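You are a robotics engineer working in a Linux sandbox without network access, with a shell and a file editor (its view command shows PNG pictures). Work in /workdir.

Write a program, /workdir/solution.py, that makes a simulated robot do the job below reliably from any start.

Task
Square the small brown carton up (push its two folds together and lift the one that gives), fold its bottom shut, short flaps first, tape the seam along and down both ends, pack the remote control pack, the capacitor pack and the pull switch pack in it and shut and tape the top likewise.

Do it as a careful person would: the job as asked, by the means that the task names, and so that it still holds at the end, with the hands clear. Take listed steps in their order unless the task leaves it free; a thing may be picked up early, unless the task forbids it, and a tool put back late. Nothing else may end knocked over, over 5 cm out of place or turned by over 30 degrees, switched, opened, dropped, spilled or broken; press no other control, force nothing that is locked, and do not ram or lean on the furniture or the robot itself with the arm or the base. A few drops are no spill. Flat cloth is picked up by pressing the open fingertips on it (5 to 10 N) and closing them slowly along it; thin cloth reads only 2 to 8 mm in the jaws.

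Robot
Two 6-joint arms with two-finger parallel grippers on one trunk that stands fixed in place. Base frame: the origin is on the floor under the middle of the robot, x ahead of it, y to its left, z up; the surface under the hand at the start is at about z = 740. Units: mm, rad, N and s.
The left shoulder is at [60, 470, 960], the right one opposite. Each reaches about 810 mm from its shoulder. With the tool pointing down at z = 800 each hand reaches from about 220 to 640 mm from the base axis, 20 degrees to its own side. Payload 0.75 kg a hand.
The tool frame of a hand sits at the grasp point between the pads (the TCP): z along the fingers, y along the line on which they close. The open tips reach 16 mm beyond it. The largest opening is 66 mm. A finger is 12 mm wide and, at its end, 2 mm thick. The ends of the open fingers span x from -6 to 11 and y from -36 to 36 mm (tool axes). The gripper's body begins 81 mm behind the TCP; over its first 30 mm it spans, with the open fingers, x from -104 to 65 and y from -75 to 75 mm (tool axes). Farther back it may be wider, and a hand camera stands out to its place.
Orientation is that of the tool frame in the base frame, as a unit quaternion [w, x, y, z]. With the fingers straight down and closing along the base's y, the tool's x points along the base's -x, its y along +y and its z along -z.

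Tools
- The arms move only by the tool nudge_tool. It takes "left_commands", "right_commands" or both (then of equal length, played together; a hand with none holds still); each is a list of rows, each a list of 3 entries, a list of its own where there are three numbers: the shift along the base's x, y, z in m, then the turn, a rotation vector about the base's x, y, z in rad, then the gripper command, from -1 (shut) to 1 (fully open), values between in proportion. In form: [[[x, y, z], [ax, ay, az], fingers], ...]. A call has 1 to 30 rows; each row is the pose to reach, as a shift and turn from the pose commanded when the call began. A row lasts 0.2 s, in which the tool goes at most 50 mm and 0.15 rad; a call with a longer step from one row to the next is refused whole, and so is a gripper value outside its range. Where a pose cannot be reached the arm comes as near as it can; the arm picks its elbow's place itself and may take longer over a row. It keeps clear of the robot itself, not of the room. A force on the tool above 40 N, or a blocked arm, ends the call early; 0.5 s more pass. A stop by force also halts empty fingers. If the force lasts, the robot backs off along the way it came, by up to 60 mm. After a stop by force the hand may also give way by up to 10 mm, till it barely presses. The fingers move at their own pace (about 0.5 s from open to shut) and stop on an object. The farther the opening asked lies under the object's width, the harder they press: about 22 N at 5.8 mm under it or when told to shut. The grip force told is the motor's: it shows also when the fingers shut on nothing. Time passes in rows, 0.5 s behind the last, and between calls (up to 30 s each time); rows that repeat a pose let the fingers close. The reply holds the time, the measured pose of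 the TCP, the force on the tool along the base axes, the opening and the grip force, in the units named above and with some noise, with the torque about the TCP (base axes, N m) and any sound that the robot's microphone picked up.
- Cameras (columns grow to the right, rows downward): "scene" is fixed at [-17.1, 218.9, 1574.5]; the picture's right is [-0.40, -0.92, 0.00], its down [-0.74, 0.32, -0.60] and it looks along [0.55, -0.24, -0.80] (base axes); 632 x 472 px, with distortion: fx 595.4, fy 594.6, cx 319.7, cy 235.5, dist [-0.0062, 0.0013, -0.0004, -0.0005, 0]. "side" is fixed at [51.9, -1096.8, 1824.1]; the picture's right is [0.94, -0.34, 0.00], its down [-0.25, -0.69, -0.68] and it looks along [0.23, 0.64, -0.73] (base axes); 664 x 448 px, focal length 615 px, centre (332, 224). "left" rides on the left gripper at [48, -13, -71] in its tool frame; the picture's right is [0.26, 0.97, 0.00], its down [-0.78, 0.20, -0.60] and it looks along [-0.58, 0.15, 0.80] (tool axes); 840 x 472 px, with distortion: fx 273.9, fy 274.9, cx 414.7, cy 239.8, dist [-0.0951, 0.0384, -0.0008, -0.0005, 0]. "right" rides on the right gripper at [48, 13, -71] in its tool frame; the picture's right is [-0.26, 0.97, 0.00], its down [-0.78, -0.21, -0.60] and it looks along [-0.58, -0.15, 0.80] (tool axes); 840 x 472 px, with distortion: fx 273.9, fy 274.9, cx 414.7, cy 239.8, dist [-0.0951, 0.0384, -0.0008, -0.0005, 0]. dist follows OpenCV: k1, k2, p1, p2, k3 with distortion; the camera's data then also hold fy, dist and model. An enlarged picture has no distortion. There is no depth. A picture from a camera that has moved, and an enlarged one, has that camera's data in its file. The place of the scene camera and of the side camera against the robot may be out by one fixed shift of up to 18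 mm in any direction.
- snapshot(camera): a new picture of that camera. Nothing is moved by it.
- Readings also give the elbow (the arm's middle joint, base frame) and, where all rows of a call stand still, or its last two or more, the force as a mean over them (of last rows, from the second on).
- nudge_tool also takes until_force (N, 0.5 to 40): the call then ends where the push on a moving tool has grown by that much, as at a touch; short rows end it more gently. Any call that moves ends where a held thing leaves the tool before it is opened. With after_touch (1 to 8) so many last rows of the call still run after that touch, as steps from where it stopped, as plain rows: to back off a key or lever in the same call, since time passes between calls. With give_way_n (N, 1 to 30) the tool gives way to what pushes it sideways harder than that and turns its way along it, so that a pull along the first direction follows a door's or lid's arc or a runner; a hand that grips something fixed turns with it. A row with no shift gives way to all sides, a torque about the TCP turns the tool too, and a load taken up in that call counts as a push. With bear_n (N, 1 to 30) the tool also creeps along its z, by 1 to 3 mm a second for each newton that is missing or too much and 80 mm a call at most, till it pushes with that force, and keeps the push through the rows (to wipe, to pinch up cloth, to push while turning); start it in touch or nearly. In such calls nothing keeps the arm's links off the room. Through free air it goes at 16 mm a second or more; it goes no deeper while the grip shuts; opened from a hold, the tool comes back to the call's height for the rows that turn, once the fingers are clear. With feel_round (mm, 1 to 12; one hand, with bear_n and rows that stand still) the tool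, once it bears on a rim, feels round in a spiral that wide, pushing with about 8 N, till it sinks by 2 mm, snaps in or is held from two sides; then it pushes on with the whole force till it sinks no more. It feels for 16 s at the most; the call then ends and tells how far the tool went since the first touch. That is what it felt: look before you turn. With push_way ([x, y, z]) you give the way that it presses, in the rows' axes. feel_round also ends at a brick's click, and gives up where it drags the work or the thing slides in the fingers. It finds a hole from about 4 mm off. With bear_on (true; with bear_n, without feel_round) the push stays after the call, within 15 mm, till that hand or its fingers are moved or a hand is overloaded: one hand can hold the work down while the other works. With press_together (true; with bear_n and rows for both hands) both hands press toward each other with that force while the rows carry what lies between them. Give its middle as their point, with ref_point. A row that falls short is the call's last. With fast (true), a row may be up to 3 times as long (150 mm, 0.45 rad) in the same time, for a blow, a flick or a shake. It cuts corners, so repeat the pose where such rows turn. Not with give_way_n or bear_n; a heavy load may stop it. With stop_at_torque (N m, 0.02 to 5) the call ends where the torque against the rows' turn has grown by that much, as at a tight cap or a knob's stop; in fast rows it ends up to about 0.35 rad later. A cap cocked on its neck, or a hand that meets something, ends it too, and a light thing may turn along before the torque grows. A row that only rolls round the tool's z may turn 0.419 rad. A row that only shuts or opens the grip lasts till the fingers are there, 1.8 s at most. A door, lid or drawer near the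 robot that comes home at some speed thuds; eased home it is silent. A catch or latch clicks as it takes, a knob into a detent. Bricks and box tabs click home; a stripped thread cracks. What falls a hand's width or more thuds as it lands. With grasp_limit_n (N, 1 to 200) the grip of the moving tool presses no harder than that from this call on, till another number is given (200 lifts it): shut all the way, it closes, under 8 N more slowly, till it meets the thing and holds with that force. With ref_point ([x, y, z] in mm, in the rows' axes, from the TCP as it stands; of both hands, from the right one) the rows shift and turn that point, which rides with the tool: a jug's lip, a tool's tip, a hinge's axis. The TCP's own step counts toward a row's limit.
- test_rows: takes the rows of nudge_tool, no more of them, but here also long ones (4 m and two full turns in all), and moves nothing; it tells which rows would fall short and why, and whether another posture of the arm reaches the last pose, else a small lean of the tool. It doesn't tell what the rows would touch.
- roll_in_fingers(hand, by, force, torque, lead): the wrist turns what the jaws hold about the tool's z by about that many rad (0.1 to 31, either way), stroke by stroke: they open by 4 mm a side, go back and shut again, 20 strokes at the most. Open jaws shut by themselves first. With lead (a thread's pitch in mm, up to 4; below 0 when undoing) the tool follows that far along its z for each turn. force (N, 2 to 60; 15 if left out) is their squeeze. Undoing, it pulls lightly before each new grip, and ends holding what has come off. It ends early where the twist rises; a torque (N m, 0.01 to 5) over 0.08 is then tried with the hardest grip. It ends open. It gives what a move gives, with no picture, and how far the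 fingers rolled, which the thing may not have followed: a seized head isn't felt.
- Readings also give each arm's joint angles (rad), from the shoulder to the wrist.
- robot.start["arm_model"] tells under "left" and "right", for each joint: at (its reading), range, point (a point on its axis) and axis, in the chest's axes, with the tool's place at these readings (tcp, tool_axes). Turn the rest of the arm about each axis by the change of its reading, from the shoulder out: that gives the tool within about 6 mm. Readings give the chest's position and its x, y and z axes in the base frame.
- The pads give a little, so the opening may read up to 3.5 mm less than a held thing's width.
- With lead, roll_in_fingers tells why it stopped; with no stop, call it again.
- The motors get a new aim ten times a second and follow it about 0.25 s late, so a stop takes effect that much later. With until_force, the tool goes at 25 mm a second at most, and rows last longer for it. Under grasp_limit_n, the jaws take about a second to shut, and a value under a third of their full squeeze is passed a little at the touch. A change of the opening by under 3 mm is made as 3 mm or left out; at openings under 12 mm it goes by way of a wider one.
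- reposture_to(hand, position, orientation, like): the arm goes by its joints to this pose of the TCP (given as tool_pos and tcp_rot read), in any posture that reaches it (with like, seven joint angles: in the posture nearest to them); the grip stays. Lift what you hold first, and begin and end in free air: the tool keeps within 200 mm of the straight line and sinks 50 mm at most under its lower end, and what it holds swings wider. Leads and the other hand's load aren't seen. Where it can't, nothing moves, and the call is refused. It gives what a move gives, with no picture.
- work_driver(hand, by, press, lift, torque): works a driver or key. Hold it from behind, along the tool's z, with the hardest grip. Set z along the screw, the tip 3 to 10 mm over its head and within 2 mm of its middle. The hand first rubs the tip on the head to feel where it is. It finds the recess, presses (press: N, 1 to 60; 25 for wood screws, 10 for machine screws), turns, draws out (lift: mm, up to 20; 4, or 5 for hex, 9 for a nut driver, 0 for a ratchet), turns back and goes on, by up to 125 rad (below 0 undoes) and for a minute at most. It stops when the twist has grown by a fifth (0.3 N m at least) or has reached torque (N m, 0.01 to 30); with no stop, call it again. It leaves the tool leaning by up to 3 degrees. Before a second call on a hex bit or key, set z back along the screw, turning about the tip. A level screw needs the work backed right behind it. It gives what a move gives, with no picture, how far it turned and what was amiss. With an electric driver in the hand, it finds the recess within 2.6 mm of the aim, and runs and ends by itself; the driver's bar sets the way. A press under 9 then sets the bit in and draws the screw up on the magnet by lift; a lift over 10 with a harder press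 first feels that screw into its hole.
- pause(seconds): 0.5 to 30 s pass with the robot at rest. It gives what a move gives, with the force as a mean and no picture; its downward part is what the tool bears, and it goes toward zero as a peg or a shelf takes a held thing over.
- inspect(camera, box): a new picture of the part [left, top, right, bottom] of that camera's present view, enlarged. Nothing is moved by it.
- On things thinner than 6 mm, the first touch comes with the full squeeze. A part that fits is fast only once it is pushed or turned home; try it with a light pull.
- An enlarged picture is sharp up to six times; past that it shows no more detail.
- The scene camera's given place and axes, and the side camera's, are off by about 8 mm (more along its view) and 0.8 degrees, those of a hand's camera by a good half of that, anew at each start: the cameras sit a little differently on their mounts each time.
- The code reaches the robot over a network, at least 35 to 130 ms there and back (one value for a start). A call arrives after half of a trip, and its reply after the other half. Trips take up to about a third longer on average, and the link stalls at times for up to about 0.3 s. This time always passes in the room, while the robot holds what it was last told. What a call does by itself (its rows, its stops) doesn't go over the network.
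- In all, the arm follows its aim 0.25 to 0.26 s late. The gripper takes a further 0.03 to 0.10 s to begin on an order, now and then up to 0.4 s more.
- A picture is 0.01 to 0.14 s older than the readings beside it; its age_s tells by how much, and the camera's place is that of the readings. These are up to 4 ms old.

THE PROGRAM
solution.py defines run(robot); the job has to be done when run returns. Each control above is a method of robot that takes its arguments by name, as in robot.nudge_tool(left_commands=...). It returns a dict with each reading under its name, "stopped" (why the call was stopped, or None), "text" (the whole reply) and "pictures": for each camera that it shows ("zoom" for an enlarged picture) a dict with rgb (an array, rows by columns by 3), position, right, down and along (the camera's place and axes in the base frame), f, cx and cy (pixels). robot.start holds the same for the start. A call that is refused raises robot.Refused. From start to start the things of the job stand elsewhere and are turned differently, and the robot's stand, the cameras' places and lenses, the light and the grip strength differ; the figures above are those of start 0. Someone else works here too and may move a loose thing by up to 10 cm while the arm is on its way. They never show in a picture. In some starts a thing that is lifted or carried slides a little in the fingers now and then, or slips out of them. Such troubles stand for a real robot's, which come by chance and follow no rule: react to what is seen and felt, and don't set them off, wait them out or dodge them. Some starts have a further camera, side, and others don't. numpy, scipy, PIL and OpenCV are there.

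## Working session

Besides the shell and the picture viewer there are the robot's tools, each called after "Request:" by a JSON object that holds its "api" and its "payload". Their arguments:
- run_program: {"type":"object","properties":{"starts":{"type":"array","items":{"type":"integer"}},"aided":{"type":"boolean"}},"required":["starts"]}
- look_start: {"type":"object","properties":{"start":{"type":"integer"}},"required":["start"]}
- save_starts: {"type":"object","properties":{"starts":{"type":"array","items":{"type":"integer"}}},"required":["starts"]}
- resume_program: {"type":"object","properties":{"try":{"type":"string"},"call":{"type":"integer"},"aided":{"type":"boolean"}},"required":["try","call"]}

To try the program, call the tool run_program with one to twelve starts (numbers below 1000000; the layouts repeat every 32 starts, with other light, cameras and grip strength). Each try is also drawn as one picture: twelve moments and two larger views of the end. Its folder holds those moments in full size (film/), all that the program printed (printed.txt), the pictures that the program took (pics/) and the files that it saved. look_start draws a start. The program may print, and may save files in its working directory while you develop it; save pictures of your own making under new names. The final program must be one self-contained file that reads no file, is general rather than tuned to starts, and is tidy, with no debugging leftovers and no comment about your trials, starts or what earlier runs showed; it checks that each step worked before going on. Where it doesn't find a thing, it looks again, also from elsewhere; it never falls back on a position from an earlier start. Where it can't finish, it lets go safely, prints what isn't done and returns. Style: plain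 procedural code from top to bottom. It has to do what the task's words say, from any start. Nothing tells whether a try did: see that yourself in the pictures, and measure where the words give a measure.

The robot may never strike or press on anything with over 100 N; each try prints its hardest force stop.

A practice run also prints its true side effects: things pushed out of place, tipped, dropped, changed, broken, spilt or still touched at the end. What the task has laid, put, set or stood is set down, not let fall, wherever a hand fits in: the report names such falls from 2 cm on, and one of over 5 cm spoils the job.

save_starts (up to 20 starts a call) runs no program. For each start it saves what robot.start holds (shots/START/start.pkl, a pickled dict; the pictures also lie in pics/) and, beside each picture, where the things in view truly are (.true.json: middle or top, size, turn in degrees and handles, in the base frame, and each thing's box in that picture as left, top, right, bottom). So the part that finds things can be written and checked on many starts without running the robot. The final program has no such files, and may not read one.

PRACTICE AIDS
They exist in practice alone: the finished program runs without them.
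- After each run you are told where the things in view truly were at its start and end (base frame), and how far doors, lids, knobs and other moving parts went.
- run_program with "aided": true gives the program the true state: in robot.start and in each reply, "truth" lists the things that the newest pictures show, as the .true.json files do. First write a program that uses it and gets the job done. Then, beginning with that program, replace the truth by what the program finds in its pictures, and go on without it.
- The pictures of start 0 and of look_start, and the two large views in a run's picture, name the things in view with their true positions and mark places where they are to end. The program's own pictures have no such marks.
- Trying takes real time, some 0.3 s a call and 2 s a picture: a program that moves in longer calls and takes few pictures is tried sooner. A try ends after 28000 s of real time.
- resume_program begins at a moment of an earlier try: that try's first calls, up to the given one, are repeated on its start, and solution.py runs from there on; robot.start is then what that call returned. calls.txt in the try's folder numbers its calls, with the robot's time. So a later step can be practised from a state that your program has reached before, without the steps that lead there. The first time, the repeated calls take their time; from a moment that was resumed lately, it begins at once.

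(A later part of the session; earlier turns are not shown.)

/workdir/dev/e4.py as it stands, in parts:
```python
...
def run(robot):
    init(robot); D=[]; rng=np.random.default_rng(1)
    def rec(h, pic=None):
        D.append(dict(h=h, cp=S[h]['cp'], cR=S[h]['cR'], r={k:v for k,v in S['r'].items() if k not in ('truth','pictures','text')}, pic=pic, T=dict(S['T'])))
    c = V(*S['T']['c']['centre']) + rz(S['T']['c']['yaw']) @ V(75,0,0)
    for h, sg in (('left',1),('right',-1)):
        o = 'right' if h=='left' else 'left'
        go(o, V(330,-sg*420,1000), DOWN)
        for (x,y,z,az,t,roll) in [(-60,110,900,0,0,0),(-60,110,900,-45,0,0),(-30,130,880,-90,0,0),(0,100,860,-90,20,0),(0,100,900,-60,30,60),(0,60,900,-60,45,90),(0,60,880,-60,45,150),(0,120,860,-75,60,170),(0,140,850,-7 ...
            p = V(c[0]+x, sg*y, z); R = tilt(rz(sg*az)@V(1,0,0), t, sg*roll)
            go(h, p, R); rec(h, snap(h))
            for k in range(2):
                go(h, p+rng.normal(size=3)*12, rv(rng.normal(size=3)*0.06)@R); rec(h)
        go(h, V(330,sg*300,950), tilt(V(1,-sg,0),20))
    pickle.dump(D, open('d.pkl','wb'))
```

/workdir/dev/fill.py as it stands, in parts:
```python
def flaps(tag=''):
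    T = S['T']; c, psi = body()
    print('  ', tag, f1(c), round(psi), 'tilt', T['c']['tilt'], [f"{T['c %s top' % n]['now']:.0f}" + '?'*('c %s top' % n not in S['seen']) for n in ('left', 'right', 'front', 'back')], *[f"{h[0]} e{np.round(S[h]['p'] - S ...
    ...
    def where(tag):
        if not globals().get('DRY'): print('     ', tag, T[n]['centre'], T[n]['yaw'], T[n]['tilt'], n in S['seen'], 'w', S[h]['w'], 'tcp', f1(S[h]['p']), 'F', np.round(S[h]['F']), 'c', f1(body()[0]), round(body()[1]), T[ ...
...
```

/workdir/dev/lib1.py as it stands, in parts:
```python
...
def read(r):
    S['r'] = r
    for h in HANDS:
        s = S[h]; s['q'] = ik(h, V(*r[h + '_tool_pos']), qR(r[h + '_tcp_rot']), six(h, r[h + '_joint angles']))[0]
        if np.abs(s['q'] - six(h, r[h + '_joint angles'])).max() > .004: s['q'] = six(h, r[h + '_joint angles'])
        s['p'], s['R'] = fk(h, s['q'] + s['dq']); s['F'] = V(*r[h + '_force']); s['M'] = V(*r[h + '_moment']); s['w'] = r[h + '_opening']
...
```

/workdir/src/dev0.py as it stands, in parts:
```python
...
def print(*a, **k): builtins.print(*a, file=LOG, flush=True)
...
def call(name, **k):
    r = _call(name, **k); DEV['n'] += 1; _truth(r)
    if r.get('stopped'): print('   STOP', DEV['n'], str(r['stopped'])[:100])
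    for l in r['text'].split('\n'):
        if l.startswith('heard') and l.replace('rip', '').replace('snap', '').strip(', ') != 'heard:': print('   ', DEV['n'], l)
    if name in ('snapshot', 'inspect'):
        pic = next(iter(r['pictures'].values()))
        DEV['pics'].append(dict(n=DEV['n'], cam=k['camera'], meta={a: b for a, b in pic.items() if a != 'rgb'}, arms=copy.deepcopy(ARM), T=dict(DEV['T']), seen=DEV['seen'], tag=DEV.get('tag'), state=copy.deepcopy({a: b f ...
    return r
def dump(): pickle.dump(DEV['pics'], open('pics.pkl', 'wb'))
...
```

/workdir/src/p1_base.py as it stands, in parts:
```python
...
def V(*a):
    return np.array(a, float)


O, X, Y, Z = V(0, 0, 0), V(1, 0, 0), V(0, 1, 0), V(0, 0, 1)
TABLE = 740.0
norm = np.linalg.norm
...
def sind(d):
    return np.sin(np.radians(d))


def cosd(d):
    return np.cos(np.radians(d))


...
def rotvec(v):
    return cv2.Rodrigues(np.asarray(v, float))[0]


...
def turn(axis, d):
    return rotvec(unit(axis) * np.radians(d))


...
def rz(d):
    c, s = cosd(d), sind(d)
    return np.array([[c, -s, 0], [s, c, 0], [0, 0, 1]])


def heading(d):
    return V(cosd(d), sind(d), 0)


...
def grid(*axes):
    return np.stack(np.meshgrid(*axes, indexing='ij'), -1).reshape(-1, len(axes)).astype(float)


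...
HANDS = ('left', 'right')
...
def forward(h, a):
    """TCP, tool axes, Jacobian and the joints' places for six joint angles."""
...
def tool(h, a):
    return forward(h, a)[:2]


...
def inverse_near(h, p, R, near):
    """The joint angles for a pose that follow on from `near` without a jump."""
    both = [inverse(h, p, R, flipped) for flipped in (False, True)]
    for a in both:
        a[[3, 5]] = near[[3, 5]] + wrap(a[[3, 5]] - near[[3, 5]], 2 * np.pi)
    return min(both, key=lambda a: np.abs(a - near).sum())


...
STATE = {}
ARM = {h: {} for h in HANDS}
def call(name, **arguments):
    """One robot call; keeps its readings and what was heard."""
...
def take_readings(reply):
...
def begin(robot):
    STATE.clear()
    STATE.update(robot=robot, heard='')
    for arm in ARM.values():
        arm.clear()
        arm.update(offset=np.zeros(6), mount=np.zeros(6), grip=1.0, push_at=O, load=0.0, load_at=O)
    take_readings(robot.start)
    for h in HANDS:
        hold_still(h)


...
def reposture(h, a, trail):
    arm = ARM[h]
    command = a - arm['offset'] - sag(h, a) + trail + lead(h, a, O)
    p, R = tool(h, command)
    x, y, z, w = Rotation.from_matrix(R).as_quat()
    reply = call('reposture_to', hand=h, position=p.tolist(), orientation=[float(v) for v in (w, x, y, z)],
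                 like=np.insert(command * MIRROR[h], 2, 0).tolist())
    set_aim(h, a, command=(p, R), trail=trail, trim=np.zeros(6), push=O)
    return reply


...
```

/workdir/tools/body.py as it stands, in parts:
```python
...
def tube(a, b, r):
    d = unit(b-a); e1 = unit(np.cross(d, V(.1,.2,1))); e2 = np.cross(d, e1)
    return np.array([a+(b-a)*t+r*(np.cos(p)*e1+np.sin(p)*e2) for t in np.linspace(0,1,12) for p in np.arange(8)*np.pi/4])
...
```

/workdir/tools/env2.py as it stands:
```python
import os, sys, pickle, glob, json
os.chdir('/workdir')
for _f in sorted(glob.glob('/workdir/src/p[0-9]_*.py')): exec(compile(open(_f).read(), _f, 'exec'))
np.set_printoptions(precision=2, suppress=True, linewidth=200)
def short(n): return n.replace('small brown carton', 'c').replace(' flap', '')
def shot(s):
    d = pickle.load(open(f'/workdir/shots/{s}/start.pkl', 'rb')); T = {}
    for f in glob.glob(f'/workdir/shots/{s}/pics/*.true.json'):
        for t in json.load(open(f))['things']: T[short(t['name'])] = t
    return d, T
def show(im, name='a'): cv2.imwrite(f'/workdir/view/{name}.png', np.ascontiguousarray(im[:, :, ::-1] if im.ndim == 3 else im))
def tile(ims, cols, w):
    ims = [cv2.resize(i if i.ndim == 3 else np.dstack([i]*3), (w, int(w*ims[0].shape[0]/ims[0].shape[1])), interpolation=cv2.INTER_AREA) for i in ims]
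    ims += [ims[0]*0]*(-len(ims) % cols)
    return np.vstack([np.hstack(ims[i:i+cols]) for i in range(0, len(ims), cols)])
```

View /workdir/view/a.png

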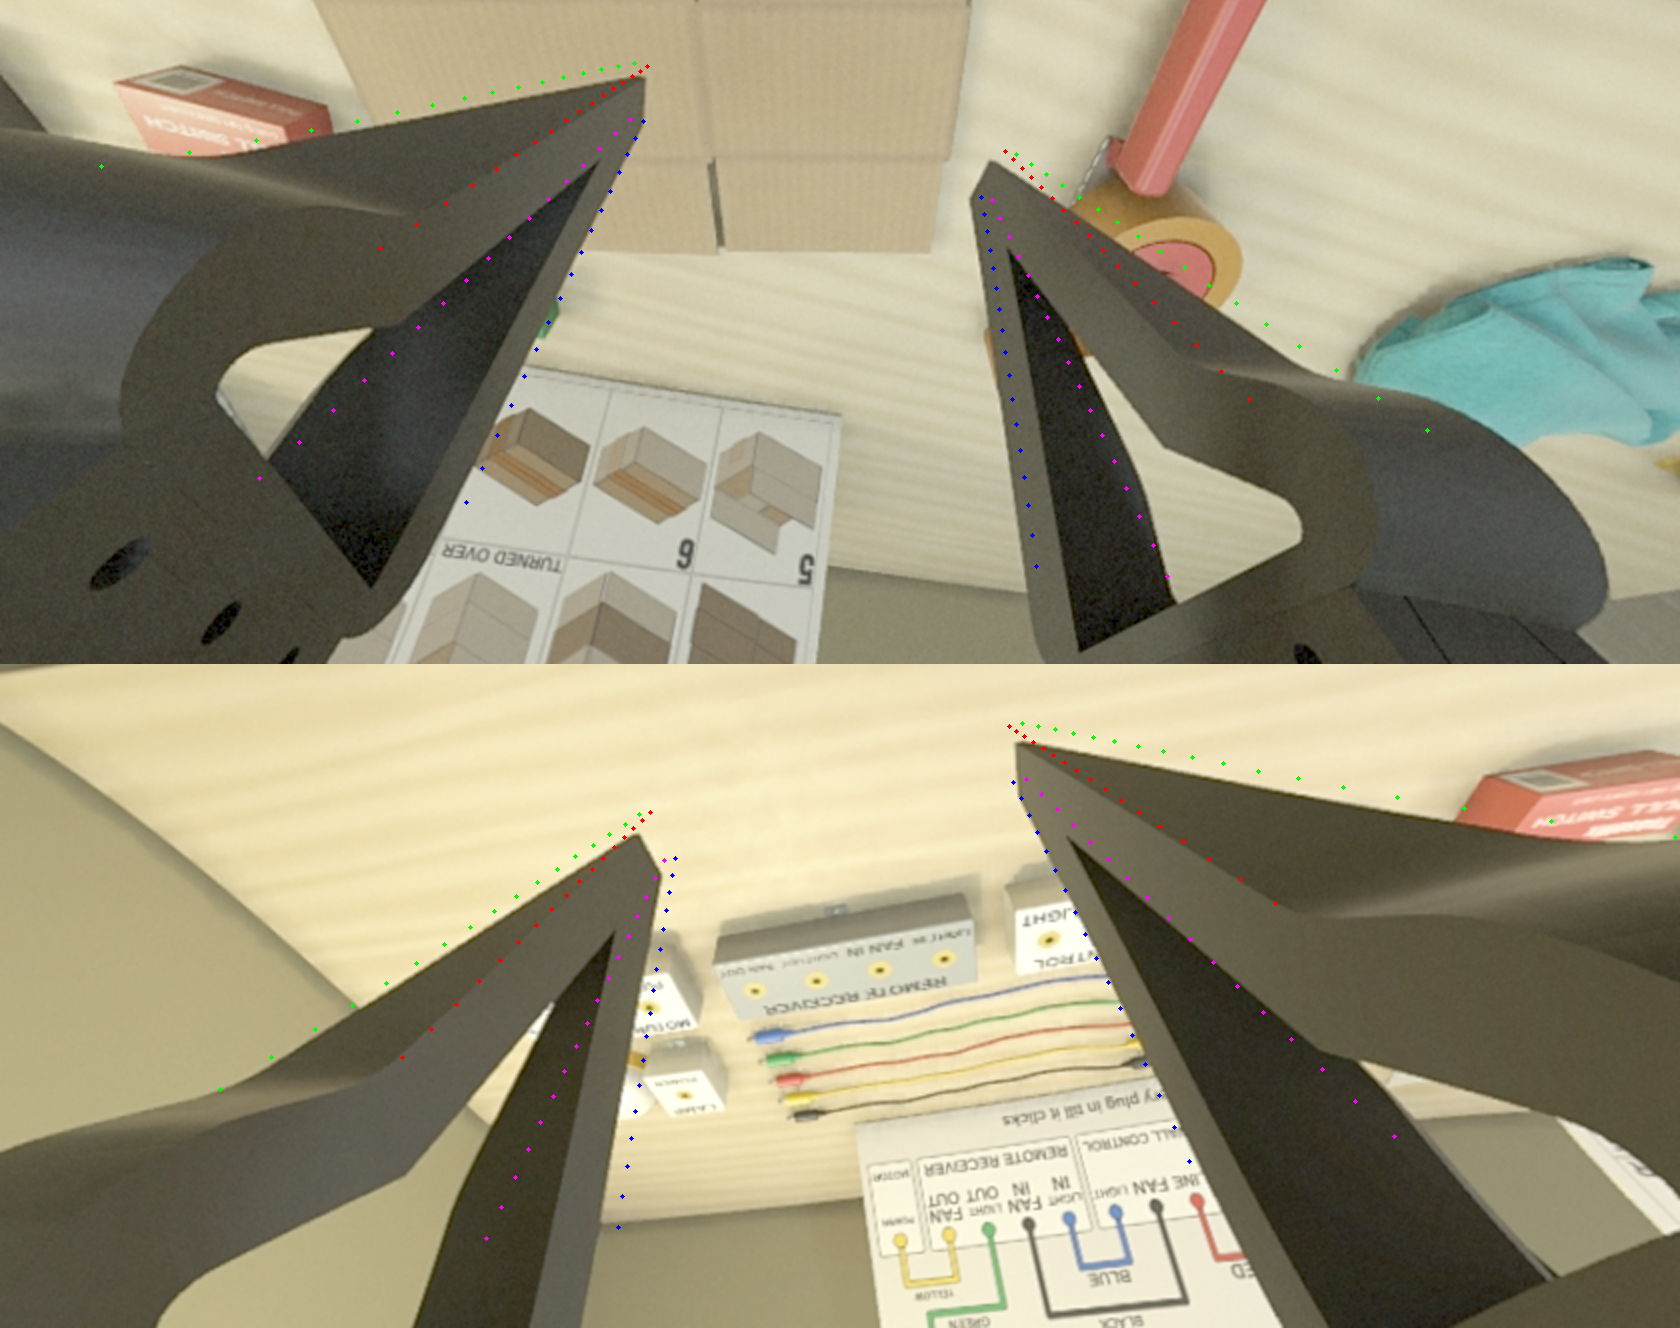

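```bash
cd /workdir
cat > src/p2_vision.py <<'E'

# ---------------------------------------------------------------- pictures
# A colour is a weighting of log R, G and B that is greater on a thing than round it.

LIGHT, BROWN = V(1, 1, 1) / 3, V(2, -1, -1)
CORNERS = grid((-1, 1), (-1, 1), (-1, 1))
HAND_PARTS = [(V(-12, 0, -90), V(32, 80, 18)), (V(-8, 0, -150), V(36, 38, 50)), (V(-80, 0, -120), V(40, 26, 32)),
              (V(38, 0, -78), V(24, 24, 14))]


def project(view, points):
    fx, fy, cx, cy, k1, k2, p1, p2 = view['lens']
    x, y, z = np.moveaxis((points - view['position']) @ view['axes'], -1, 0)
    x, y = x / np.maximum(z, 1), y / np.maximum(z, 1)
    r2 = np.minimum(x * x + y * y, 4.5)
    bend = 1 + k1 * r2 + k2 * r2 * r2
    return np.stack([cx + fx * (x * bend + 2 * p1 * x * y + p2 * (r2 + 2 * x * x)),
                     cy + fy * (y * bend + p1 * (r2 + 2 * y * y) + 2 * p2 * x * y)], -1)


def sample(image, pixels):
    """The image's values at these pixels; nan outside it."""
    flat = pixels.reshape(-1, 2).astype(np.float32)
    rows = np.vstack([flat, np.zeros((512 - len(flat) % 512, 2), np.float32)]).reshape(-1, 512, 2)
    values = cv2.remap(image, rows, None, cv2.INTER_LINEAR, borderValue=np.nan)
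    return values.ravel()[:len(flat)].reshape(pixels.shape[:-1])


def camera_pose(h, read, offset, mount):
    p, R = tool(h, read + offset)
    return p + R @ mount[0], R @ mount[1]


def finger_points(sign, opening):
    """Points, in tool axes, that span the blade and the root of a finger."""
    blade = [(x, sign * (opening / 2 + y), 17 - 75 * u) for u in np.linspace(0, 1, 7)
             for x in (-7 - 27 * u, 7 + 13 * u) for y in (6 * u - 1.5, 3.5 + 33 * u)]
    root = grid(np.linspace(-34, 23, 5), sign * (opening / 2 + np.linspace(0, 40, 4)), np.linspace(-75, -30, 5))
    return [np.array(blade), root]


def robot_mask(view):
    """Where the arms, and what they hold, hide the room in a picture."""
    mask = np.zeros(view['rgb'].shape[:2], np.uint8)
    for h, arm in ARM.items():
        parts = finger_points(1, arm['opening']) + finger_points(-1, arm['opening']) + arm['holds']
        links = []
        if h != view['name']:
            parts = parts + [middle + CORNERS * half for middle, half in HAND_PARTS]
            shoulder, _, elbow, wrist = forward(h, arm['read'] + arm['offset'])[3][:4]
            links = [np.vstack([a + (b - a) * u + CORNERS * 42 for u in np.linspace(0, 1, 6)])
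                     for a, b in ((shoulder, elbow), (elbow, wrist))]
        for points in [arm['p'] + part @ arm['R'].T for part in parts] + links:
            points = points[(points - view['position']) @ view['axes'][:, 2] > 8]
            if len(points) > 2:
                cv2.fillConvexPoly(mask, cv2.convexHull(project(view, points).clip(-4000, 4000).astype(np.int32)), 1)
    return cv2.dilate(mask, np.ones((7, 7), np.uint8)) > 0


def view_of(name, picture):
    """A picture with its camera where, as far as is known, it truly is."""
    axes = np.column_stack([picture[k] for k in ('right', 'down', 'along')])
    view = dict(name=name, rgb=picture['rgb'], position=V(*picture['position']), axes=axes, features={},
                lens=(picture['f'], picture.get('fy', picture['f']), picture['cx'], picture['cy'],
                      *picture.get('dist', (0, 0, 0, 0))[:4]))
    if name in HANDS:
        arm = ARM[name]
        if 'told_mount' not in arm:
            arm['mount'] = arm['told_mount'] = (view['position'] - arm['p']) @ arm['R'], arm['R'].T @ axes
        R = axes @ arm['told_mount'][1].T
        view['read'] = inverse_near(name, view['position'] - R @ arm['told_mount'][0], R, arm['read'])
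        view['position'], view['axes'] = camera_pose(name, view['read'], arm['offset'], arm['mount'])
    view['hidden'] = robot_mask(view)
    return view


def snapshot(name):
    return view_of(name, call('snapshot', camera=name)['pictures'][name])


def feature(view, colour, blur=1.0):
    """How much of a colour each pixel has; nan where the robot hides it."""
    key = (*colour, blur)
    if key not in view['features']:
        image = np.log(view['rgb'] + np.float32(12)) @ np.float32(colour)
        view['features'][key] = np.where(view['hidden'], np.float32('nan'), cv2.GaussianBlur(image, (0, 0), blur))
    return view['features'][key]


# ---------------------------------------------------------------- fitting shapes to edges
# A shape is a set of blocks: (middles, axes, half sizes). Its outline in a view is a set of short
# pieces: (block, [start, end, a point toward the inside] in its axes, whether the room lies behind).

def moved(shape, R, about, to):
    middles, axes, halves = shape
    return to + (middles - about) @ R.T, R @ axes, halves


def piece_points(shape, pieces):
    block, local = pieces[:2]
    return shape[0][block, None] + local @ shape[1][block].transpose(0, 2, 1)


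def outline(view, shape, length=22):
    middles, axes, halves = shape
    eyes = np.einsum('nij,ni->nj', axes, view['position'] - middles)
    block, local = [], []
    for n, (eye, half) in enumerate(zip(eyes, halves)):
        for k in np.flatnonzero(half > 4):
            along = np.eye(3)[k]
            cuts = np.linspace(2 - half[k], half[k] - 2, max(1, round(2 * half[k] / length)) + 1)[:, None] * along
            for corner in CORNERS[CORNERS[:, k] > 0] * (1 - along):
                if np.sum(corner * eye > half) == 1:
                    inward = np.cross(along, eye - corner * half)
                    inward *= -np.sign(inward @ corner) / norm(inward)
                    ends = np.stack([cuts[:-1], cuts[1:], (cuts[:-1] + cuts[1:]) / 2 + inward], 1) + corner * half
                    block += [n] * len(ends)
                    local.append(ends)
    block, local = np.array(block), np.concatenate(local)
    start, end, inside = piece_points(shape, (block, local)).transpose(1, 0, 2)
    rays = start + end - inside - view['position']
    distance = norm(rays, axis=1)
    steps = np.einsum('nij,mi->mnj', axes, rays / distance[:, None]) + 1e-9
    t0, t1 = (-halves - eyes) / steps, (halves - eyes) / steps
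    enter, leave = np.minimum(t0, t1).max(2), np.maximum(t0, t1).min(2)
    behind = np.where((enter < leave) & (leave > 0), enter, np.inf).min(1) - distance
    seen = behind > 4.5
    return block[seen], local[seen], np.isinf(behind[seen])


def piece_pixels(view, shape, pieces):
    """Both ends of each piece in the picture, and its normal toward the inside."""
    start, end, inside = project(view, piece_points(shape, pieces)).transpose(1, 0, 2)
    normal = (end - start)[:, ::-1] * (1, -1)
    normal *= np.sign(np.sum(normal * (inside - (start + end) / 2), 1))[:, None]
    return start, end, normal / (norm(normal, axis=1)[:, None] + 1e-9)


def edge_profiles(view, shape, pieces, colour, reach):
    """How strong a step of the right kind lies at each half pixel across each piece."""
    start, end, normal = piece_pixels(view, shape, pieces)
    across = np.arange(-reach - 1.5, reach + 1.6, .5)
    along = start[:, None] + (end - start)[:, None] * np.linspace(0, 1, 8)[:, None]
    pixels = along[:, None] + (across[:, None] * normal[:, None])[:, :, None]
    tone, light = (sample(feature(view, c), pixels).mean(2) for c in (colour, LIGHT))
    tone, light = tone[:, 6:] - tone[:, :-6], light[:, 6:] - light[:, :-6]
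    strength = np.where(pieces[2][:, None], tone, np.maximum(light, -.6 * light))
    strength[norm(end - start, axis=1) < 4] = np.nan
    return across[3:-3], strength, (start + end) / 2, normal


def find_edges(view, shape, pieces, colour, reach):
    """The picture's edges within `reach` pixels of the pieces, and how many pieces were in sight."""
    across, strength, middle, normal = edge_profiles(view, shape, pieces, colour, reach + 1)
    in_sight = np.isfinite(strength[:, len(across) // 2])
    before, here, after = strength[:, :-2], strength[:, 1:-1], strength[:, 2:]
    peaks = np.where((here >= before) & (here > after) & (here > .08), here, 0)
    rank = np.tanh(peaks / .3) * np.exp(-.5 * (across[1:-1] / reach) ** 2)
    found = np.flatnonzero(in_sight & (rank.max(1) > 0))
    at = found, rank[found].argmax(1)
    offset = across[1:-1][at[1]] + .25 * (after[at] - before[at]) / (2 * here[at] - before[at] - after[at])
    return dict(view=view, pieces=tuple(part[found] for part in pieces), normal=normal[found], in_sight=in_sight.sum(),
                pixel=middle[found] + offset[:, None] * normal[found], weight=np.tanh(here[at] / .25))


def misses(edges, shape):
    middles = piece_points(shape, edges['pieces'])[:, :2].mean(1)
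    return np.sum((project(edges['view'], middles) - edges['pixel']) * edges['normal'], 1)


def solve(all_edges, model, start, prior, spread, tolerance):
    """The parameters for which model(parameters, view) lies on the edges found; stray ones count little."""
    def residuals(x):
        parts = [(x - prior) / spread]
        for edges in all_edges:
            miss = misses(edges, model(x, edges['view'])) / tolerance
            parts.append(edges['weight'] * miss / (1 + miss * miss) ** .4)
        return np.concatenate(parts)
    return least_squares(residuals, start, x_scale=spread, ftol=1e-3, max_nfev=15).x


def refine(views, model, prior, spread, colour, reaches, pieces=outline):
    """Fits a model to ever nearer edges. Gives its parameters and the share of its outline that is met."""
    x = prior
    for reach in reaches:
        all_edges = [find_edges(view, model(x, view), pieces(view, model(x, view)), colour, reach) for view in views]
        x = solve(all_edges, model, x, prior, spread, reach / 2.5)
    met = sum(np.sum(np.abs(misses(edges, model(x, edges['view']))) < 2.5) for edges in all_edges)
    return x, met / (sum(edges['in_sight'] for edges in all_edges) + 4), all_edges


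def search(views, shape, about, colour, span, swing_by, step=8):
    """The shift (x, y) and turn on the table that lay a shape's outline best on its colour's borders."""
    shifts = grid(*[np.arange(-(span // step), span // step + 1) * step] * 2, [0])
    size = norm((shape[0] - about)[:, :2], axis=1).max() + shape[2].max()
    turns = np.linspace(-swing_by, swing_by, 1 + 2 * int(np.ceil(np.radians(swing_by) * size / step / 1.5)))
    scores = np.zeros((len(turns), len(shifts)))
    for view in views:
        blur = step * view['lens'][0] / norm(about - view['position']) / 2.5
        image = feature(view, colour, round(max(1, blur)))
        for row, by in zip(scores, turns):
            turned = moved(shape, rz(by), about, about)
            pieces = outline(view, turned, 30)
            start, end, inside = piece_points(turned, pieces)[pieces[2]].transpose(1, 0, 2)
            middle = (start + end) / 2
            inner, outer = (sample(image, project(view, middle + (inside - middle) * d + shifts[:, None]))
                            for d in (.8 * step, -.8 * step))
            row += np.nansum(np.tanh((inner - outer) / .2), 1)
    best = np.unravel_index(scores.argmax(), scores.shape)
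    return V(*shifts[best[1]][:2], turns[best[0]])


# ---------------------------------------------------------------- the carton
# Its axes: u along the long walls, v across, w along the tube. `square` is the angle at its folds.
# Flaps go round from a long one, at the +w end first; 0 is in line with the wall, 90 is shut.

LONG, WIDE, BOARD = 220.0, 150.0, 3.5


def carton_blocks(square, flaps):
    u, v = X, heading(square)
    middles, axes, halves = [], [], []
    for i, (along, across) in enumerate(((u, v), (-v, u), (-u, -v), (v, -u))):
        length, apart, hinge, flap = (LONG, WIDE, 50.5, 76.8) if i % 2 == 0 else (WIDE, LONG, 47.5, 75)
        out = V(-along[1], along[0], 0)
        wall = across * apart / 2 + out * BOARD / 2
        middles.append(wall)
        axes.append([along, out, Z])
        halves.append((length / 2, BOARD / 2, hinge))
        for end, angle in ((1, flaps[i]), (-1, flaps[i + 4])):
            way = Z * end * cosd(angle) - out * sind(angle)
            middles.append(wall + Z * end * hinge + way * flap / 2)
            axes.append([along, Z * end * sind(angle) + out * cosd(angle), way])
            halves.append((length / 2 - 2, BOARD / 2, flap / 2))
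    return np.array(middles), np.array(axes).transpose(0, 2, 1), np.array(halves)


def lying_carton(x, y, yaw, square, flaps=np.zeros(8)):
    """On a long wall; yaw is that of u."""
    middle = V(x, y, TABLE + BOARD + WIDE / 2 * sind(square))
    return moved(carton_blocks(square, flaps), rz(yaw) @ turn(X, 90), O, middle)
E
sed -i "s/mount=np.zeros(6), grip=1.0/holds=[], grip=1.0/" src/p1_base.py
cat >> tools/env2.py <<'E'
class Fake:
    def __init__(s, d): s.start = d
def setarms(d):
    STATE.clear(); STATE.update(heard='')
    for arm in ARM.values():
        arm.clear(); arm.update(offset=np.zeros(6), holds=[], grip=1.0, push_at=O, load=0.0, load_at=O)
    take_readings(d)
def draw(view, shape, pieces=None, edges=None, k=1, gamma=1):
    im = (255*(view['rgb']/255.)**gamma).astype(np.uint8); im[view['hidden']] = im[view['hidden']]//2 + np.uint8([0,0,70])
    im = cv2.resize(im, None, fx=k, fy=k, interpolation=cv2.INTER_CUBIC)
    if shape is not None:
        if pieces is None: pieces = outline(view, shape)
        a, b, n = piece_pixels(view, shape, pieces); q = lambda p: tuple(int(v) for v in np.clip((p*k+(k-1)/2)*16, -1e5, 1e5))
        for s, e, o in zip(a, b, pieces[2]): cv2.line(im, q(s), q(s*.3+e*.7), (0,0,255) if o else (0,200,0), 1, cv2.LINE_AA, 4)
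        if edges:
            for p in edges['pixel']: cv2.circle(im, q(p), 24, (255,0,255), -1, cv2.LINE_AA, 4)
    return im
E
cat > /tmp/a.py <<'E'
exec(open('tools/env2.py').read())
import time
def finger_edges(g):
    # g: x+ tip, x+ slope, y+ tip, y+ slope, x- tip, x- slope, y- tip, y- slope, z tip
    out=[]
    for s in (-1,1):
        def line(a,b,inw,n):
            P=a+(b-a)*np.linspace(0,1,n+1)[:,None]
            for p,q in zip(P[:-1],P[1:]): out.append(np.array([p,q,(p+q)/2+inw])*V(1,s,1))
        o=lambda d: V(g[0]+g[1]*d, 33+g[2]+g[3]*d, 16-d); i=lambda d: V(g[4]+g[5]*d, 33+g[6]+g[7]*d, 16-d)
        line(o(3),o(35),-X,5); line(i(4),i(50),Y,6); line(V(3.5,33+g[6],g[8]),V(-3.5,33+g[6],g[8]),Y-Z,1)
    return np.zeros(len(out),int),np.array(out),np.ones(len(out),bool)
g=V(5.5,.17,2.3,.42,-5.5,-.36,0,.08,16)
E=[];views=[];xs=[]
for s in range(32):
    d,T=shot(s); setarms(d)
    for h in HANDS:
        v=view_of(h,d['pictures'][h]); v['hidden'][:]=False; v['position'],v['axes']=ARM[h]['mount']; views.append(v); xs.append(np.zeros(6))
def model(x,v): return moved((O[None],np.eye(3)[None],None),rotvec(np.radians(x[3:])),v['position'],v['position']+x[:3])
sp=V(4,4,4,.45,.45,.45)
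for it in range(3):
    pc=finger_edges(g); E=[]; q=[]
    for k,v in enumerate(views):
        xs[k],met,e=refine([v],model,np.zeros(6),sp,-LIGHT,(30,12,5,2.5),lambda *a:pc); v['features'].clear()
        e=e[0]; e['idx']=[np.flatnonzero((np.abs(pc[1]-l).sum((1,2))<1e-6))[0] for l in e['pieces'][1]]; E.append(e); q.append(met)
    xs=np.array(xs); print('met',np.round(q,1)); print('mean',xs.mean(0),'sd',xs.std(0))
    # bundle by Schur complement
    for _ in range(4):
        H=np.diag(1/V(.5,.1,1,.1,.5,.1,.3,.1,.5)**2); b=-H@(g-V(5.5,.17,2.3,.42,-5.5,-.36,0,.08,16)); keep=[]; rs=[]
        for k,e in enumerate(E):
            def r(x,g):
                p=finger_edges(g); e2=dict(e,pieces=tuple(a[e['idx']] for a in p)); return misses(e2,model(x,e['view']))/.5
            r0=r(xs[k],g); w=1/np.sqrt(1+r0**2/4); rs+=list(r0*.5)
            Jx=np.array([(r(xs[k]+d*1e-3,g)-r0)/1e-3 for d in np.eye(6)]).T*w[:,None]; Jg=np.array([(r(xs[k],g+d*1e-4)-r0)/1e-4 for d in np.eye(9)]).T*w[:,None]
            A=np.linalg.inv(Jx.T@Jx+np.diag(1/sp**2)); bx=-Jx.T@(r0*w)-xs[k]/sp**2; B=Jx.T@Jg
            H+=Jg.T@Jg-B.T@A@B; b+=-Jg.T@(r0*w)-B.T@A@bx; keep.append((A,B,bx))
        dg=np.linalg.solve(H,b); g=g+dg
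        for k,(A,B,bx) in enumerate(keep): xs[k]+=A@(bx-B@dg)
    print(np.round(g,3).tolist(),'med res',np.median(np.abs(rs)))
print(xs[::2].mean(0),xs[1::2].mean(0),xs.std(0),np.sqrt(np.diag(A)))
show(tile([draw(views[k],model(xs[k],views[k]),finger_edges(g),E[k],1,.6)[140:,100:740] for k in (0,1,34,35,6,7)],3,600))
E
time python3 /tmp/a.py
```

```text
met [0.8 0.8 0.8 0.8 0.8 0.8 0.8 0.8 0.8 0.8 0.8 0.8 0.8 0.7 0.8 0.8 0.8 0.6 0.6 0.8 0.8 0.8 0.8 0.8 0.8 0.8 0.8 0.8 0.8 0.8 0.8 0.3 0.8 0.8 0.8 0.8 0.8 0.8 0.8 0.8 0.8 0.8 0.5 0.4 0.8 0.8 0.8 0.8 0.8
 0.8 0.8 0.8 0.8 0.8 0.4 0.8 0.8 0.8 0.8 0.8 0.8 0.8 0.8 0.8]
mean [ 4.68 -0.34 -2.82 -0.01 -0.46  0.04] sd [3.34 2.42 3.82 0.15 0.12 0.18]
[5.875, 0.203, 2.725, 0.429, -4.1, -0.361, 0.35, 0.1, 16.493] med res 0.06947114653675557
met [0.9 0.9 0.9 0.9 0.9 0.8 0.8 0.9 0.9 0.9 0.9 0.9 0.8 0.8 0.9 0.8 0.9 0.9 0.6 0.8 0.8 0.9 0.9 0.9 0.9 0.8 0.8 0.9 0.9 0.8 0.9 0.4 0.9 0.9 0.9 0.8 0.9 0.8 0.9 0.8 0.9 0.9 0.8 0.4 0.9 0.9 0.6 0.9 0.9
 0.9 0.8 0.9 0.9 0.8 0.4 0.8 0.9 0.9 0.9 0.8 0.9 0.9 0.8 0.6]
mean [ 2.06 -0.21 -0.29  0.    0.05  0.07] sd [3.33 2.26 4.29 0.16 0.13 0.3 ]
[5.984, 0.204, 2.646, 0.424, -4.138, -0.359, 0.482, 0.098, 16.677] med res 0.06818216988892753
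met [0.7 0.9 0.9 0.9 0.9 0.8 0.8 0.9 0.9 0.9 0.9 0.9 0.8 0.8 0.9 0.8 0.9 0.9 0.6 0.8 0.8 0.9 0.9 0.9 0.9 0.8 0.8 0.9 0.9 0.8 0.9 0.5 0.9 0.9 0.9 0.8 0.9 0.8 0.9 0.8 0.9 0.9 0.8 0.4 0.9 0.9 0.6 0.7 0.9
 0.9 0.8 0.9 0.9 0.8 0.4 0.6 0.9 0.9 0.9 0.8 0.9 0.9 0.8 0.8]
mean [ 1.96 -0.16 -0.17  0.    0.04  0.08] sd [3.33 2.24 4.36 0.16 0.13 0.32]
[6.014, 0.204, 2.558, 0.425, -4.169, -0.359, 0.525, 0.098, 16.705] med res 0.07238091297554691
[ 1.83 -0.41  0.64  0.06  0.06  0.1 ] [ 2.01  0.28 -0.72  0.03  0.02  0.15] [3.32 2.3  4.41 0.24 0.23 0.47] [0.25 0.45 0.34 0.22 0.22 0.17]
real	0m8.201s
user	0m7.717s
sys	0m0.512s
```

```bash
cd /workdir; python3 - <<'E'
s=open('/tmp/a.py').read()
s=s.replace("xs[k],met,e=refine([v],model,np.zeros(6),sp,-LIGHT,(30,12,5,2.5),lambda *a:pc)","""sh=grid(*[np.arange(-12,12.1,1.5)]*3); mid=pc[1][:,:2].mean(1); inw=pc[1][:,2]-mid; im=feature(v,LIGHT,2)
        a,b=(sample(im,project(v,mid+inw*d+sh[:,None])) for d in (1.5,-1.5)); x0=np.r_[sh[np.nansum(np.tanh((b-a)/.8),1).argmax()],0,0,0]
        xs[k],met,e=refine([v],model,x0,sp,-LIGHT,(6,2.5),lambda *a:pc)""")
s=s.replace("V(.5,.1,1,.1,.5,.1,.3,.1,.5)","V(5,1,5,1,5,1,.3,1,5)").replace("g=V(5.5,.17,2.3,.42,-5.5,-.36,0,.08,16)","g=V(6.014, 0.204, 2.558, 0.425, -4.169, -0.359, 0.525, 0.098, 16.705)").replace("range(3):\n    pc","range(2):\n    pc")
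open('/tmp/a.py','w').write(s+"\nprint(xs[:12])\npickle.dump(xs,open('dev/mounts.pkl','wb'))")
E
time python3 /tmp/a.py
```

```text
met [0.9 0.9 0.9 0.8 0.9 0.8 0.8 0.9 0.9 0.9 0.9 0.8 0.8 0.9 0.9 0.6 0.9 0.9 0.9 0.8 0.8 0.9 0.9 0.9 0.9 0.8 0.8 0.9 0.9 0.8 0.9 0.9 0.9 0.9 0.9 0.9 0.9 0.8 0.9 0.8 0.9 0.9 0.8 0.9 0.9 0.9 0.9 0.6 0.8
 0.8 0.8 0.9 0.9 0.8 0.9 0.8 0.9 0.8 0.9 0.8 0.9 0.9 0.8 0.9]
mean [ 2.32  0.17 -0.83 -0.01  0.02  0.18] sd [3.88 3.36 5.85 0.15 0.12 0.32]
[8.247, 0.203, 2.269, 0.426, -1.571, -0.361, 0.259, 0.099, 16.131] med res 0.06978891441634776
met [0.9 0.9 0.9 0.8 0.9 0.9 0.8 0.9 0.9 0.9 0.9 0.8 0.8 0.9 0.9 0.8 0.9 0.9 0.9 0.8 0.8 0.9 0.9 0.9 0.9 0.8 0.8 0.9 0.9 0.8 0.9 0.9 0.9 0.9 0.9 0.9 0.9 0.8 0.9 0.8 0.9 0.9 0.8 0.9 0.9 0.9 0.9 0.6 0.8
 0.9 0.9 0.8 0.9 0.8 0.9 0.8 0.9 0.8 0.9 0.8 0.9 0.9 0.8 0.9]
mean [ 0.2   0.12 -0.86 -0.01  0.01  0.18] sd [3.86 3.38 5.69 0.16 0.12 0.33]
[8.186, 0.203, 2.7, 0.426, -1.729, -0.361, 0.326, 0.099, 16.284] med res 0.06749037531883295
[-0.4  -0.42  0.41  0.08  0.03  0.18] [ 0.76  1.1  -2.37  0.08 -0.04  0.37] [3.84 3.58 5.66 0.25 0.23 0.47] [0.26 0.42 0.34 0.21 0.24 0.17]
[[-7.08 -1.18  3.61 -0.24 -0.06  0.04]
 [-3.16 -1.18 -5.63  0.01 -0.19 -0.24]
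 [ 1.8   0.95  0.17  0.01  0.16 -0.  ]
 [-2.27  7.4  -9.87  0.42  0.5   1.62]
 [-2.95 -1.89 -1.17  0.18 -0.01  0.53]
 [-0.09 -4.01 -4.07  0.23  0.09 -0.14]
 [ 1.33  2.57 -6.1   0.29  0.   -0.13]
 [ 2.11  1.58 -4.19  0.15  0.31 -0.13]
 [-4.89  3.94  3.79 -0.09 -0.45  0.48]
 [-3.88 -0.7   1.56 -0.26 -0.34  0.01]
 [-3.07 -2.37  0.79 -0.02  0.19  0.04]
 [-4.13  5.52  1.73  0.35  0.    1.22]]
real	0m6.791s
user	0m6.251s
sys	0m0.881s
```

```bash
cd /workdir; cat >> /tmp/a.py <<'E'

o=np.argsort(-np.abs(xs[:,5]))[:4].tolist()+[47,15]
print(np.round(np.corrcoef(xs.T),1))
for k in o:
    e=E[k]; p=finger_edges(g); print(k,xs[k],np.round(misses(dict(e,pieces=tuple(a[e['idx']] for a in p)),model(xs[k],e['view'])),1))
show(tile([draw(views[k],model(xs[k],views[k]),finger_edges(g),E[k],1,.6)[140:,100:740] for k in o],3,560))
E
python3 /tmp/a.py | tail -14
```

```text
 [-3.07 -2.37  0.79 -0.02  0.19  0.04]
 [-4.13  5.52  1.73  0.35  0.    1.22]]
[[ 1.   0.2 -0.5  0.   0.3  0.1]
 [ 0.2  1.  -0.4  0.2  0.   0.5]
 [-0.5 -0.4  1.  -0.  -0.  -0.4]
 [ 0.   0.2 -0.   1.  -0.1  0.2]
 [ 0.3  0.  -0.  -0.1  1.  -0. ]
 [ 0.1  0.5 -0.4  0.2 -0.   1. ]]
3 [-2.27  7.4  -9.87  0.42  0.5   1.62] [ 0.6  0.5  0.3 -0.1 -0.3 -0.8 -0.3 -0.3 -0.   0.2  0.6  0.9  0.  -0.4 -0.3 -0.2 -0.1  0.5  0.1  0.1 -0.1 -0.4 -0.7]
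51 [-1.4   5.02 -6.89 -0.01 -0.21  1.34] [ 0.6  0.4  0.1 -0.1 -0.2 -0.1 -0.3 -0.1 -0.  -0.1  0.1  1.5 -0.4 -0.3 -0.2 -0.1  0.1  0.4  0.1 -0.  -0.1 -0.2 -0.4]
47 [ 2.46 13.23 -9.69  0.36 -0.07  1.22] [ 1.6  1.5  1.5  0.   0.1  0.1  0.2  0.2  0.2 -0.6 -0.3 -0.2 -0.1 -0.1  0.1  0.1 -0.   0.  -0.1 -0.1 -0.2]
11 [-4.13  5.52  1.73  0.35  0.    1.22] [ 0.6  0.4  0.1  0.1 -0.4 -0.3 -0.2 -0.1 -0.1  0.1  0.3  0.8 -0.4 -0.3 -0.2 -0.1  0.1  0.6  0.2  0.  -0.1 -0.3 -0.5]
47 [ 2.46 13.23 -9.69  0.36 -0.07  1.22] [ 1.6  1.5  1.5  0.   0.1  0.1  0.2  0.2  0.2 -0.6 -0.3 -0.2 -0.1 -0.1  0.1  0.1 -0.   0.  -0.1 -0.1 -0.2]
15 [-4.17 -1.15 -2.38 -0.46 -0.11 -0.04] [ 0.1 -0.6  0.   0.   0.  -0.  -0.1 -0.1  0.  -0.1  0.2  0.   0.   0.1  0.   0.  -0.  -0.  -0.1  0.   0.   0.2 -0.1]
```

View /workdir/view/a.png

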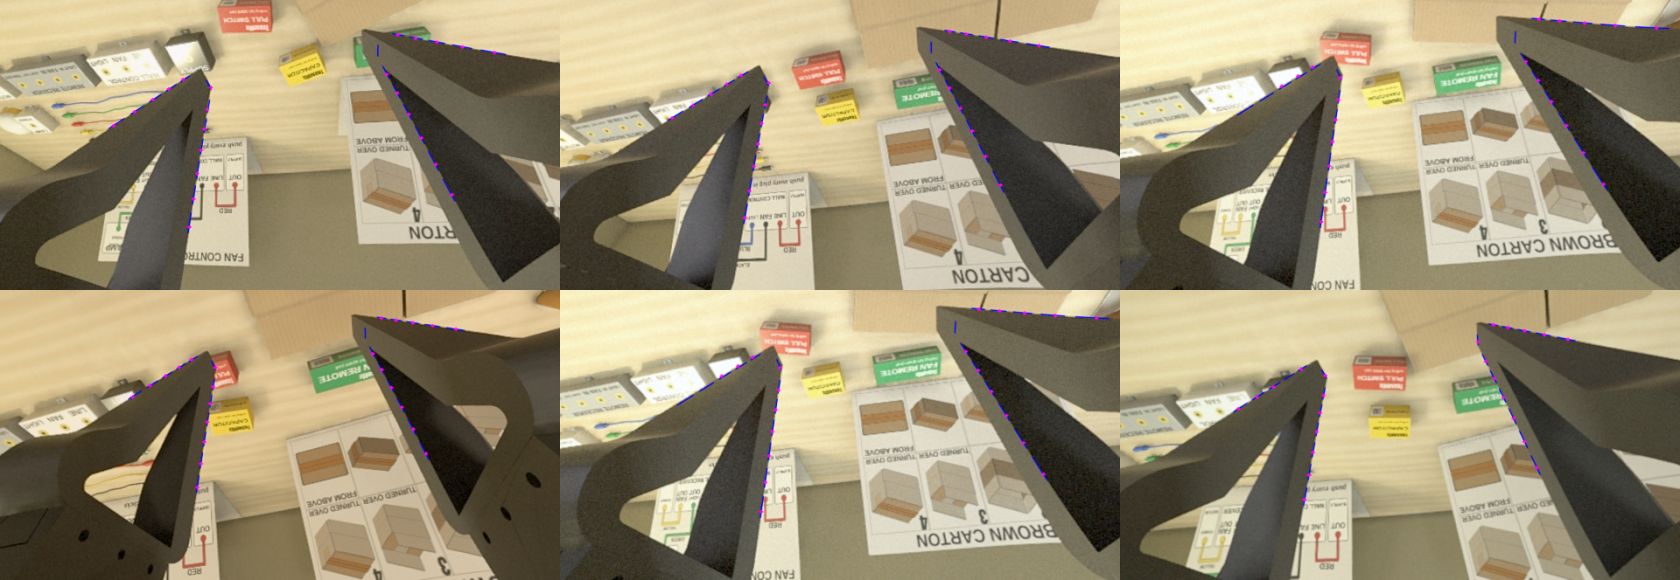

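```bash
cd /workdir; sed -i "s/v\['hidden'\]\[:\]=False;/v['hidden'][:]=False; v['rgb']=np.maximum(v['rgb'],60);/; s/np.tanh((b-a)\/.8)/np.tanh((b-a)\/.5)/" /tmp/a.py; python3 /tmp/a.py | grep -v '^ \[' | cut -c1-200; cp /tmp/a.py dev/fingerfit.py
```

```text
met [0.9 0.9 0.9 0.9 0.9 0.8 0.8 0.9 0.9 0.9 0.9 0.9 0.8 0.8 0.8 0.9 0.9 0.9 0.9 0.8 0.8 0.9 0.9 0.9 0.9 0.8 0.8 0.9 0.9 0.8 0.9 0.9 0.9 0.9 0.9 0.9 0.9 0.9 0.9 0.8 0.9 0.9 0.8 0.9 0.9 0.9 0.9 0.9 0.8
 0.9 0.8 0.9 0.8 0.8 0.9 0.8 0.9 0.9 0.9 0.8 0.9 0.9 0.9 0.9]
mean [ 1.76 -0.56  1.13  0.02  0.03  0.01] sd [3.82 2.88 5.05 0.15 0.12 0.22]
[8.134, 0.205, 2.774, 0.417, -1.267, -0.358, -0.24, 0.097, 15.949] med res 0.060048911377205805
met [0.9 0.9 0.8 0.9 0.9 0.9 0.8 0.9 0.9 0.9 0.9 0.9 0.8 0.8 0.9 0.8 0.9 0.9 0.9 0.8 0.8 0.9 0.9 0.9 0.9 0.8 0.8 0.9 0.9 0.8 0.9 0.9 0.9 0.9 0.9 0.9 0.9 0.9 0.9 0.8 0.9 0.9 0.8 0.9 0.9 0.9 0.9 0.9 0.8
 0.9 0.9 0.9 0.8 0.8 0.9 0.8 0.9 0.9 0.9 0.8 0.9 0.9 0.9 0.9]
mean [ 0.09 -0.54 -0.37  0.02  0.01  0.02] sd [3.75 2.81 4.92 0.16 0.13 0.19]
[8.014, 0.204, 3.391, 0.421, -1.648, -0.36, -0.062, 0.098, 16.354] med res 0.0657615497491979
[-0.2  -0.8  -0.2   0.05  0.02  0.05] [ 0.36 -0.21 -0.79  0.02 -0.03  0.01] [3.75 2.74 4.94 0.25 0.24 0.23] [0.26 0.41 0.34 0.2  0.23 0.16]
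[[-6.73 -1.58  2.7  -0.31 -0.07 -0.12]
[[ 1.   0.1 -0.5 -0.   0.3  0. ]
54 [-0.5  -8.   -6.53  0.06  0.12  0.55] [ 0.2  0.1  0.1 -0.2 -0.  -0.2  0.1  0.   0.4 -0.1 -0.1 -0.  -0.  -0.  -0.  -0.1  0.   0.2 -0.1 -0.1 -0.1 -0.1  0.  -0.1]
48 [ 2.98  0.5   0.92 -0.18  0.16 -0.54] [ 0.   0.  -0.1 -0.1 -0.2  0.3  0.3 -0.2 -0.2 -0.  -0.4  0.2  0.2  0.3 -0.2 -0.4  1.8 -0.6 -0.3 -0.3 -0.1  0.1  0.8]
21 [-0.15 -1.28  6.08 -0.06  0.37  0.51] [ 0.2  0.1  0.   0.  -0.   0.4 -0.1 -0.1  0.  -0.   0.1 -0.1  0.1  0.1  0.  -0.1 -0.2  0.1  0.3 -0.1  0.1 -0.1 -0.1 -0.1]
4 [-2.65 -2.   -1.8   0.19 -0.01  0.5 ] [ 0.1  0.   0.   0.   0.1 -0.2 -0.1 -0.2  0.   0.8 -0.  -0.  -0.2 -0.2 -0.   0.1  0.  -0.1 -0.  -0.  -0.   0.   0.  -0. ]
47 [-0.07  8.24 -0.68 -0.09 -0.04 -0.03] [ 0.2 -0.1 -0.2  0.1 -0.  -0.1 -0.  -0.   0.1  0.  -0.1  0.1 -0.   0.  -0.  -0.  -0.1  0.  -0.  -0.  -0.   0.  -0.1  0.1]
15 [-3.87 -0.7  -3.28 -0.4  -0.09  0.11] [ 0.2 -0.6  0.1 -0.   0.1 -0.1 -0.1 -0.2  0.1 -0.2  0.3 -0.  -0.   0.  -0.   0.  -0.  -0.  -0.  -0.  -0.   0.1 -0. ]
```

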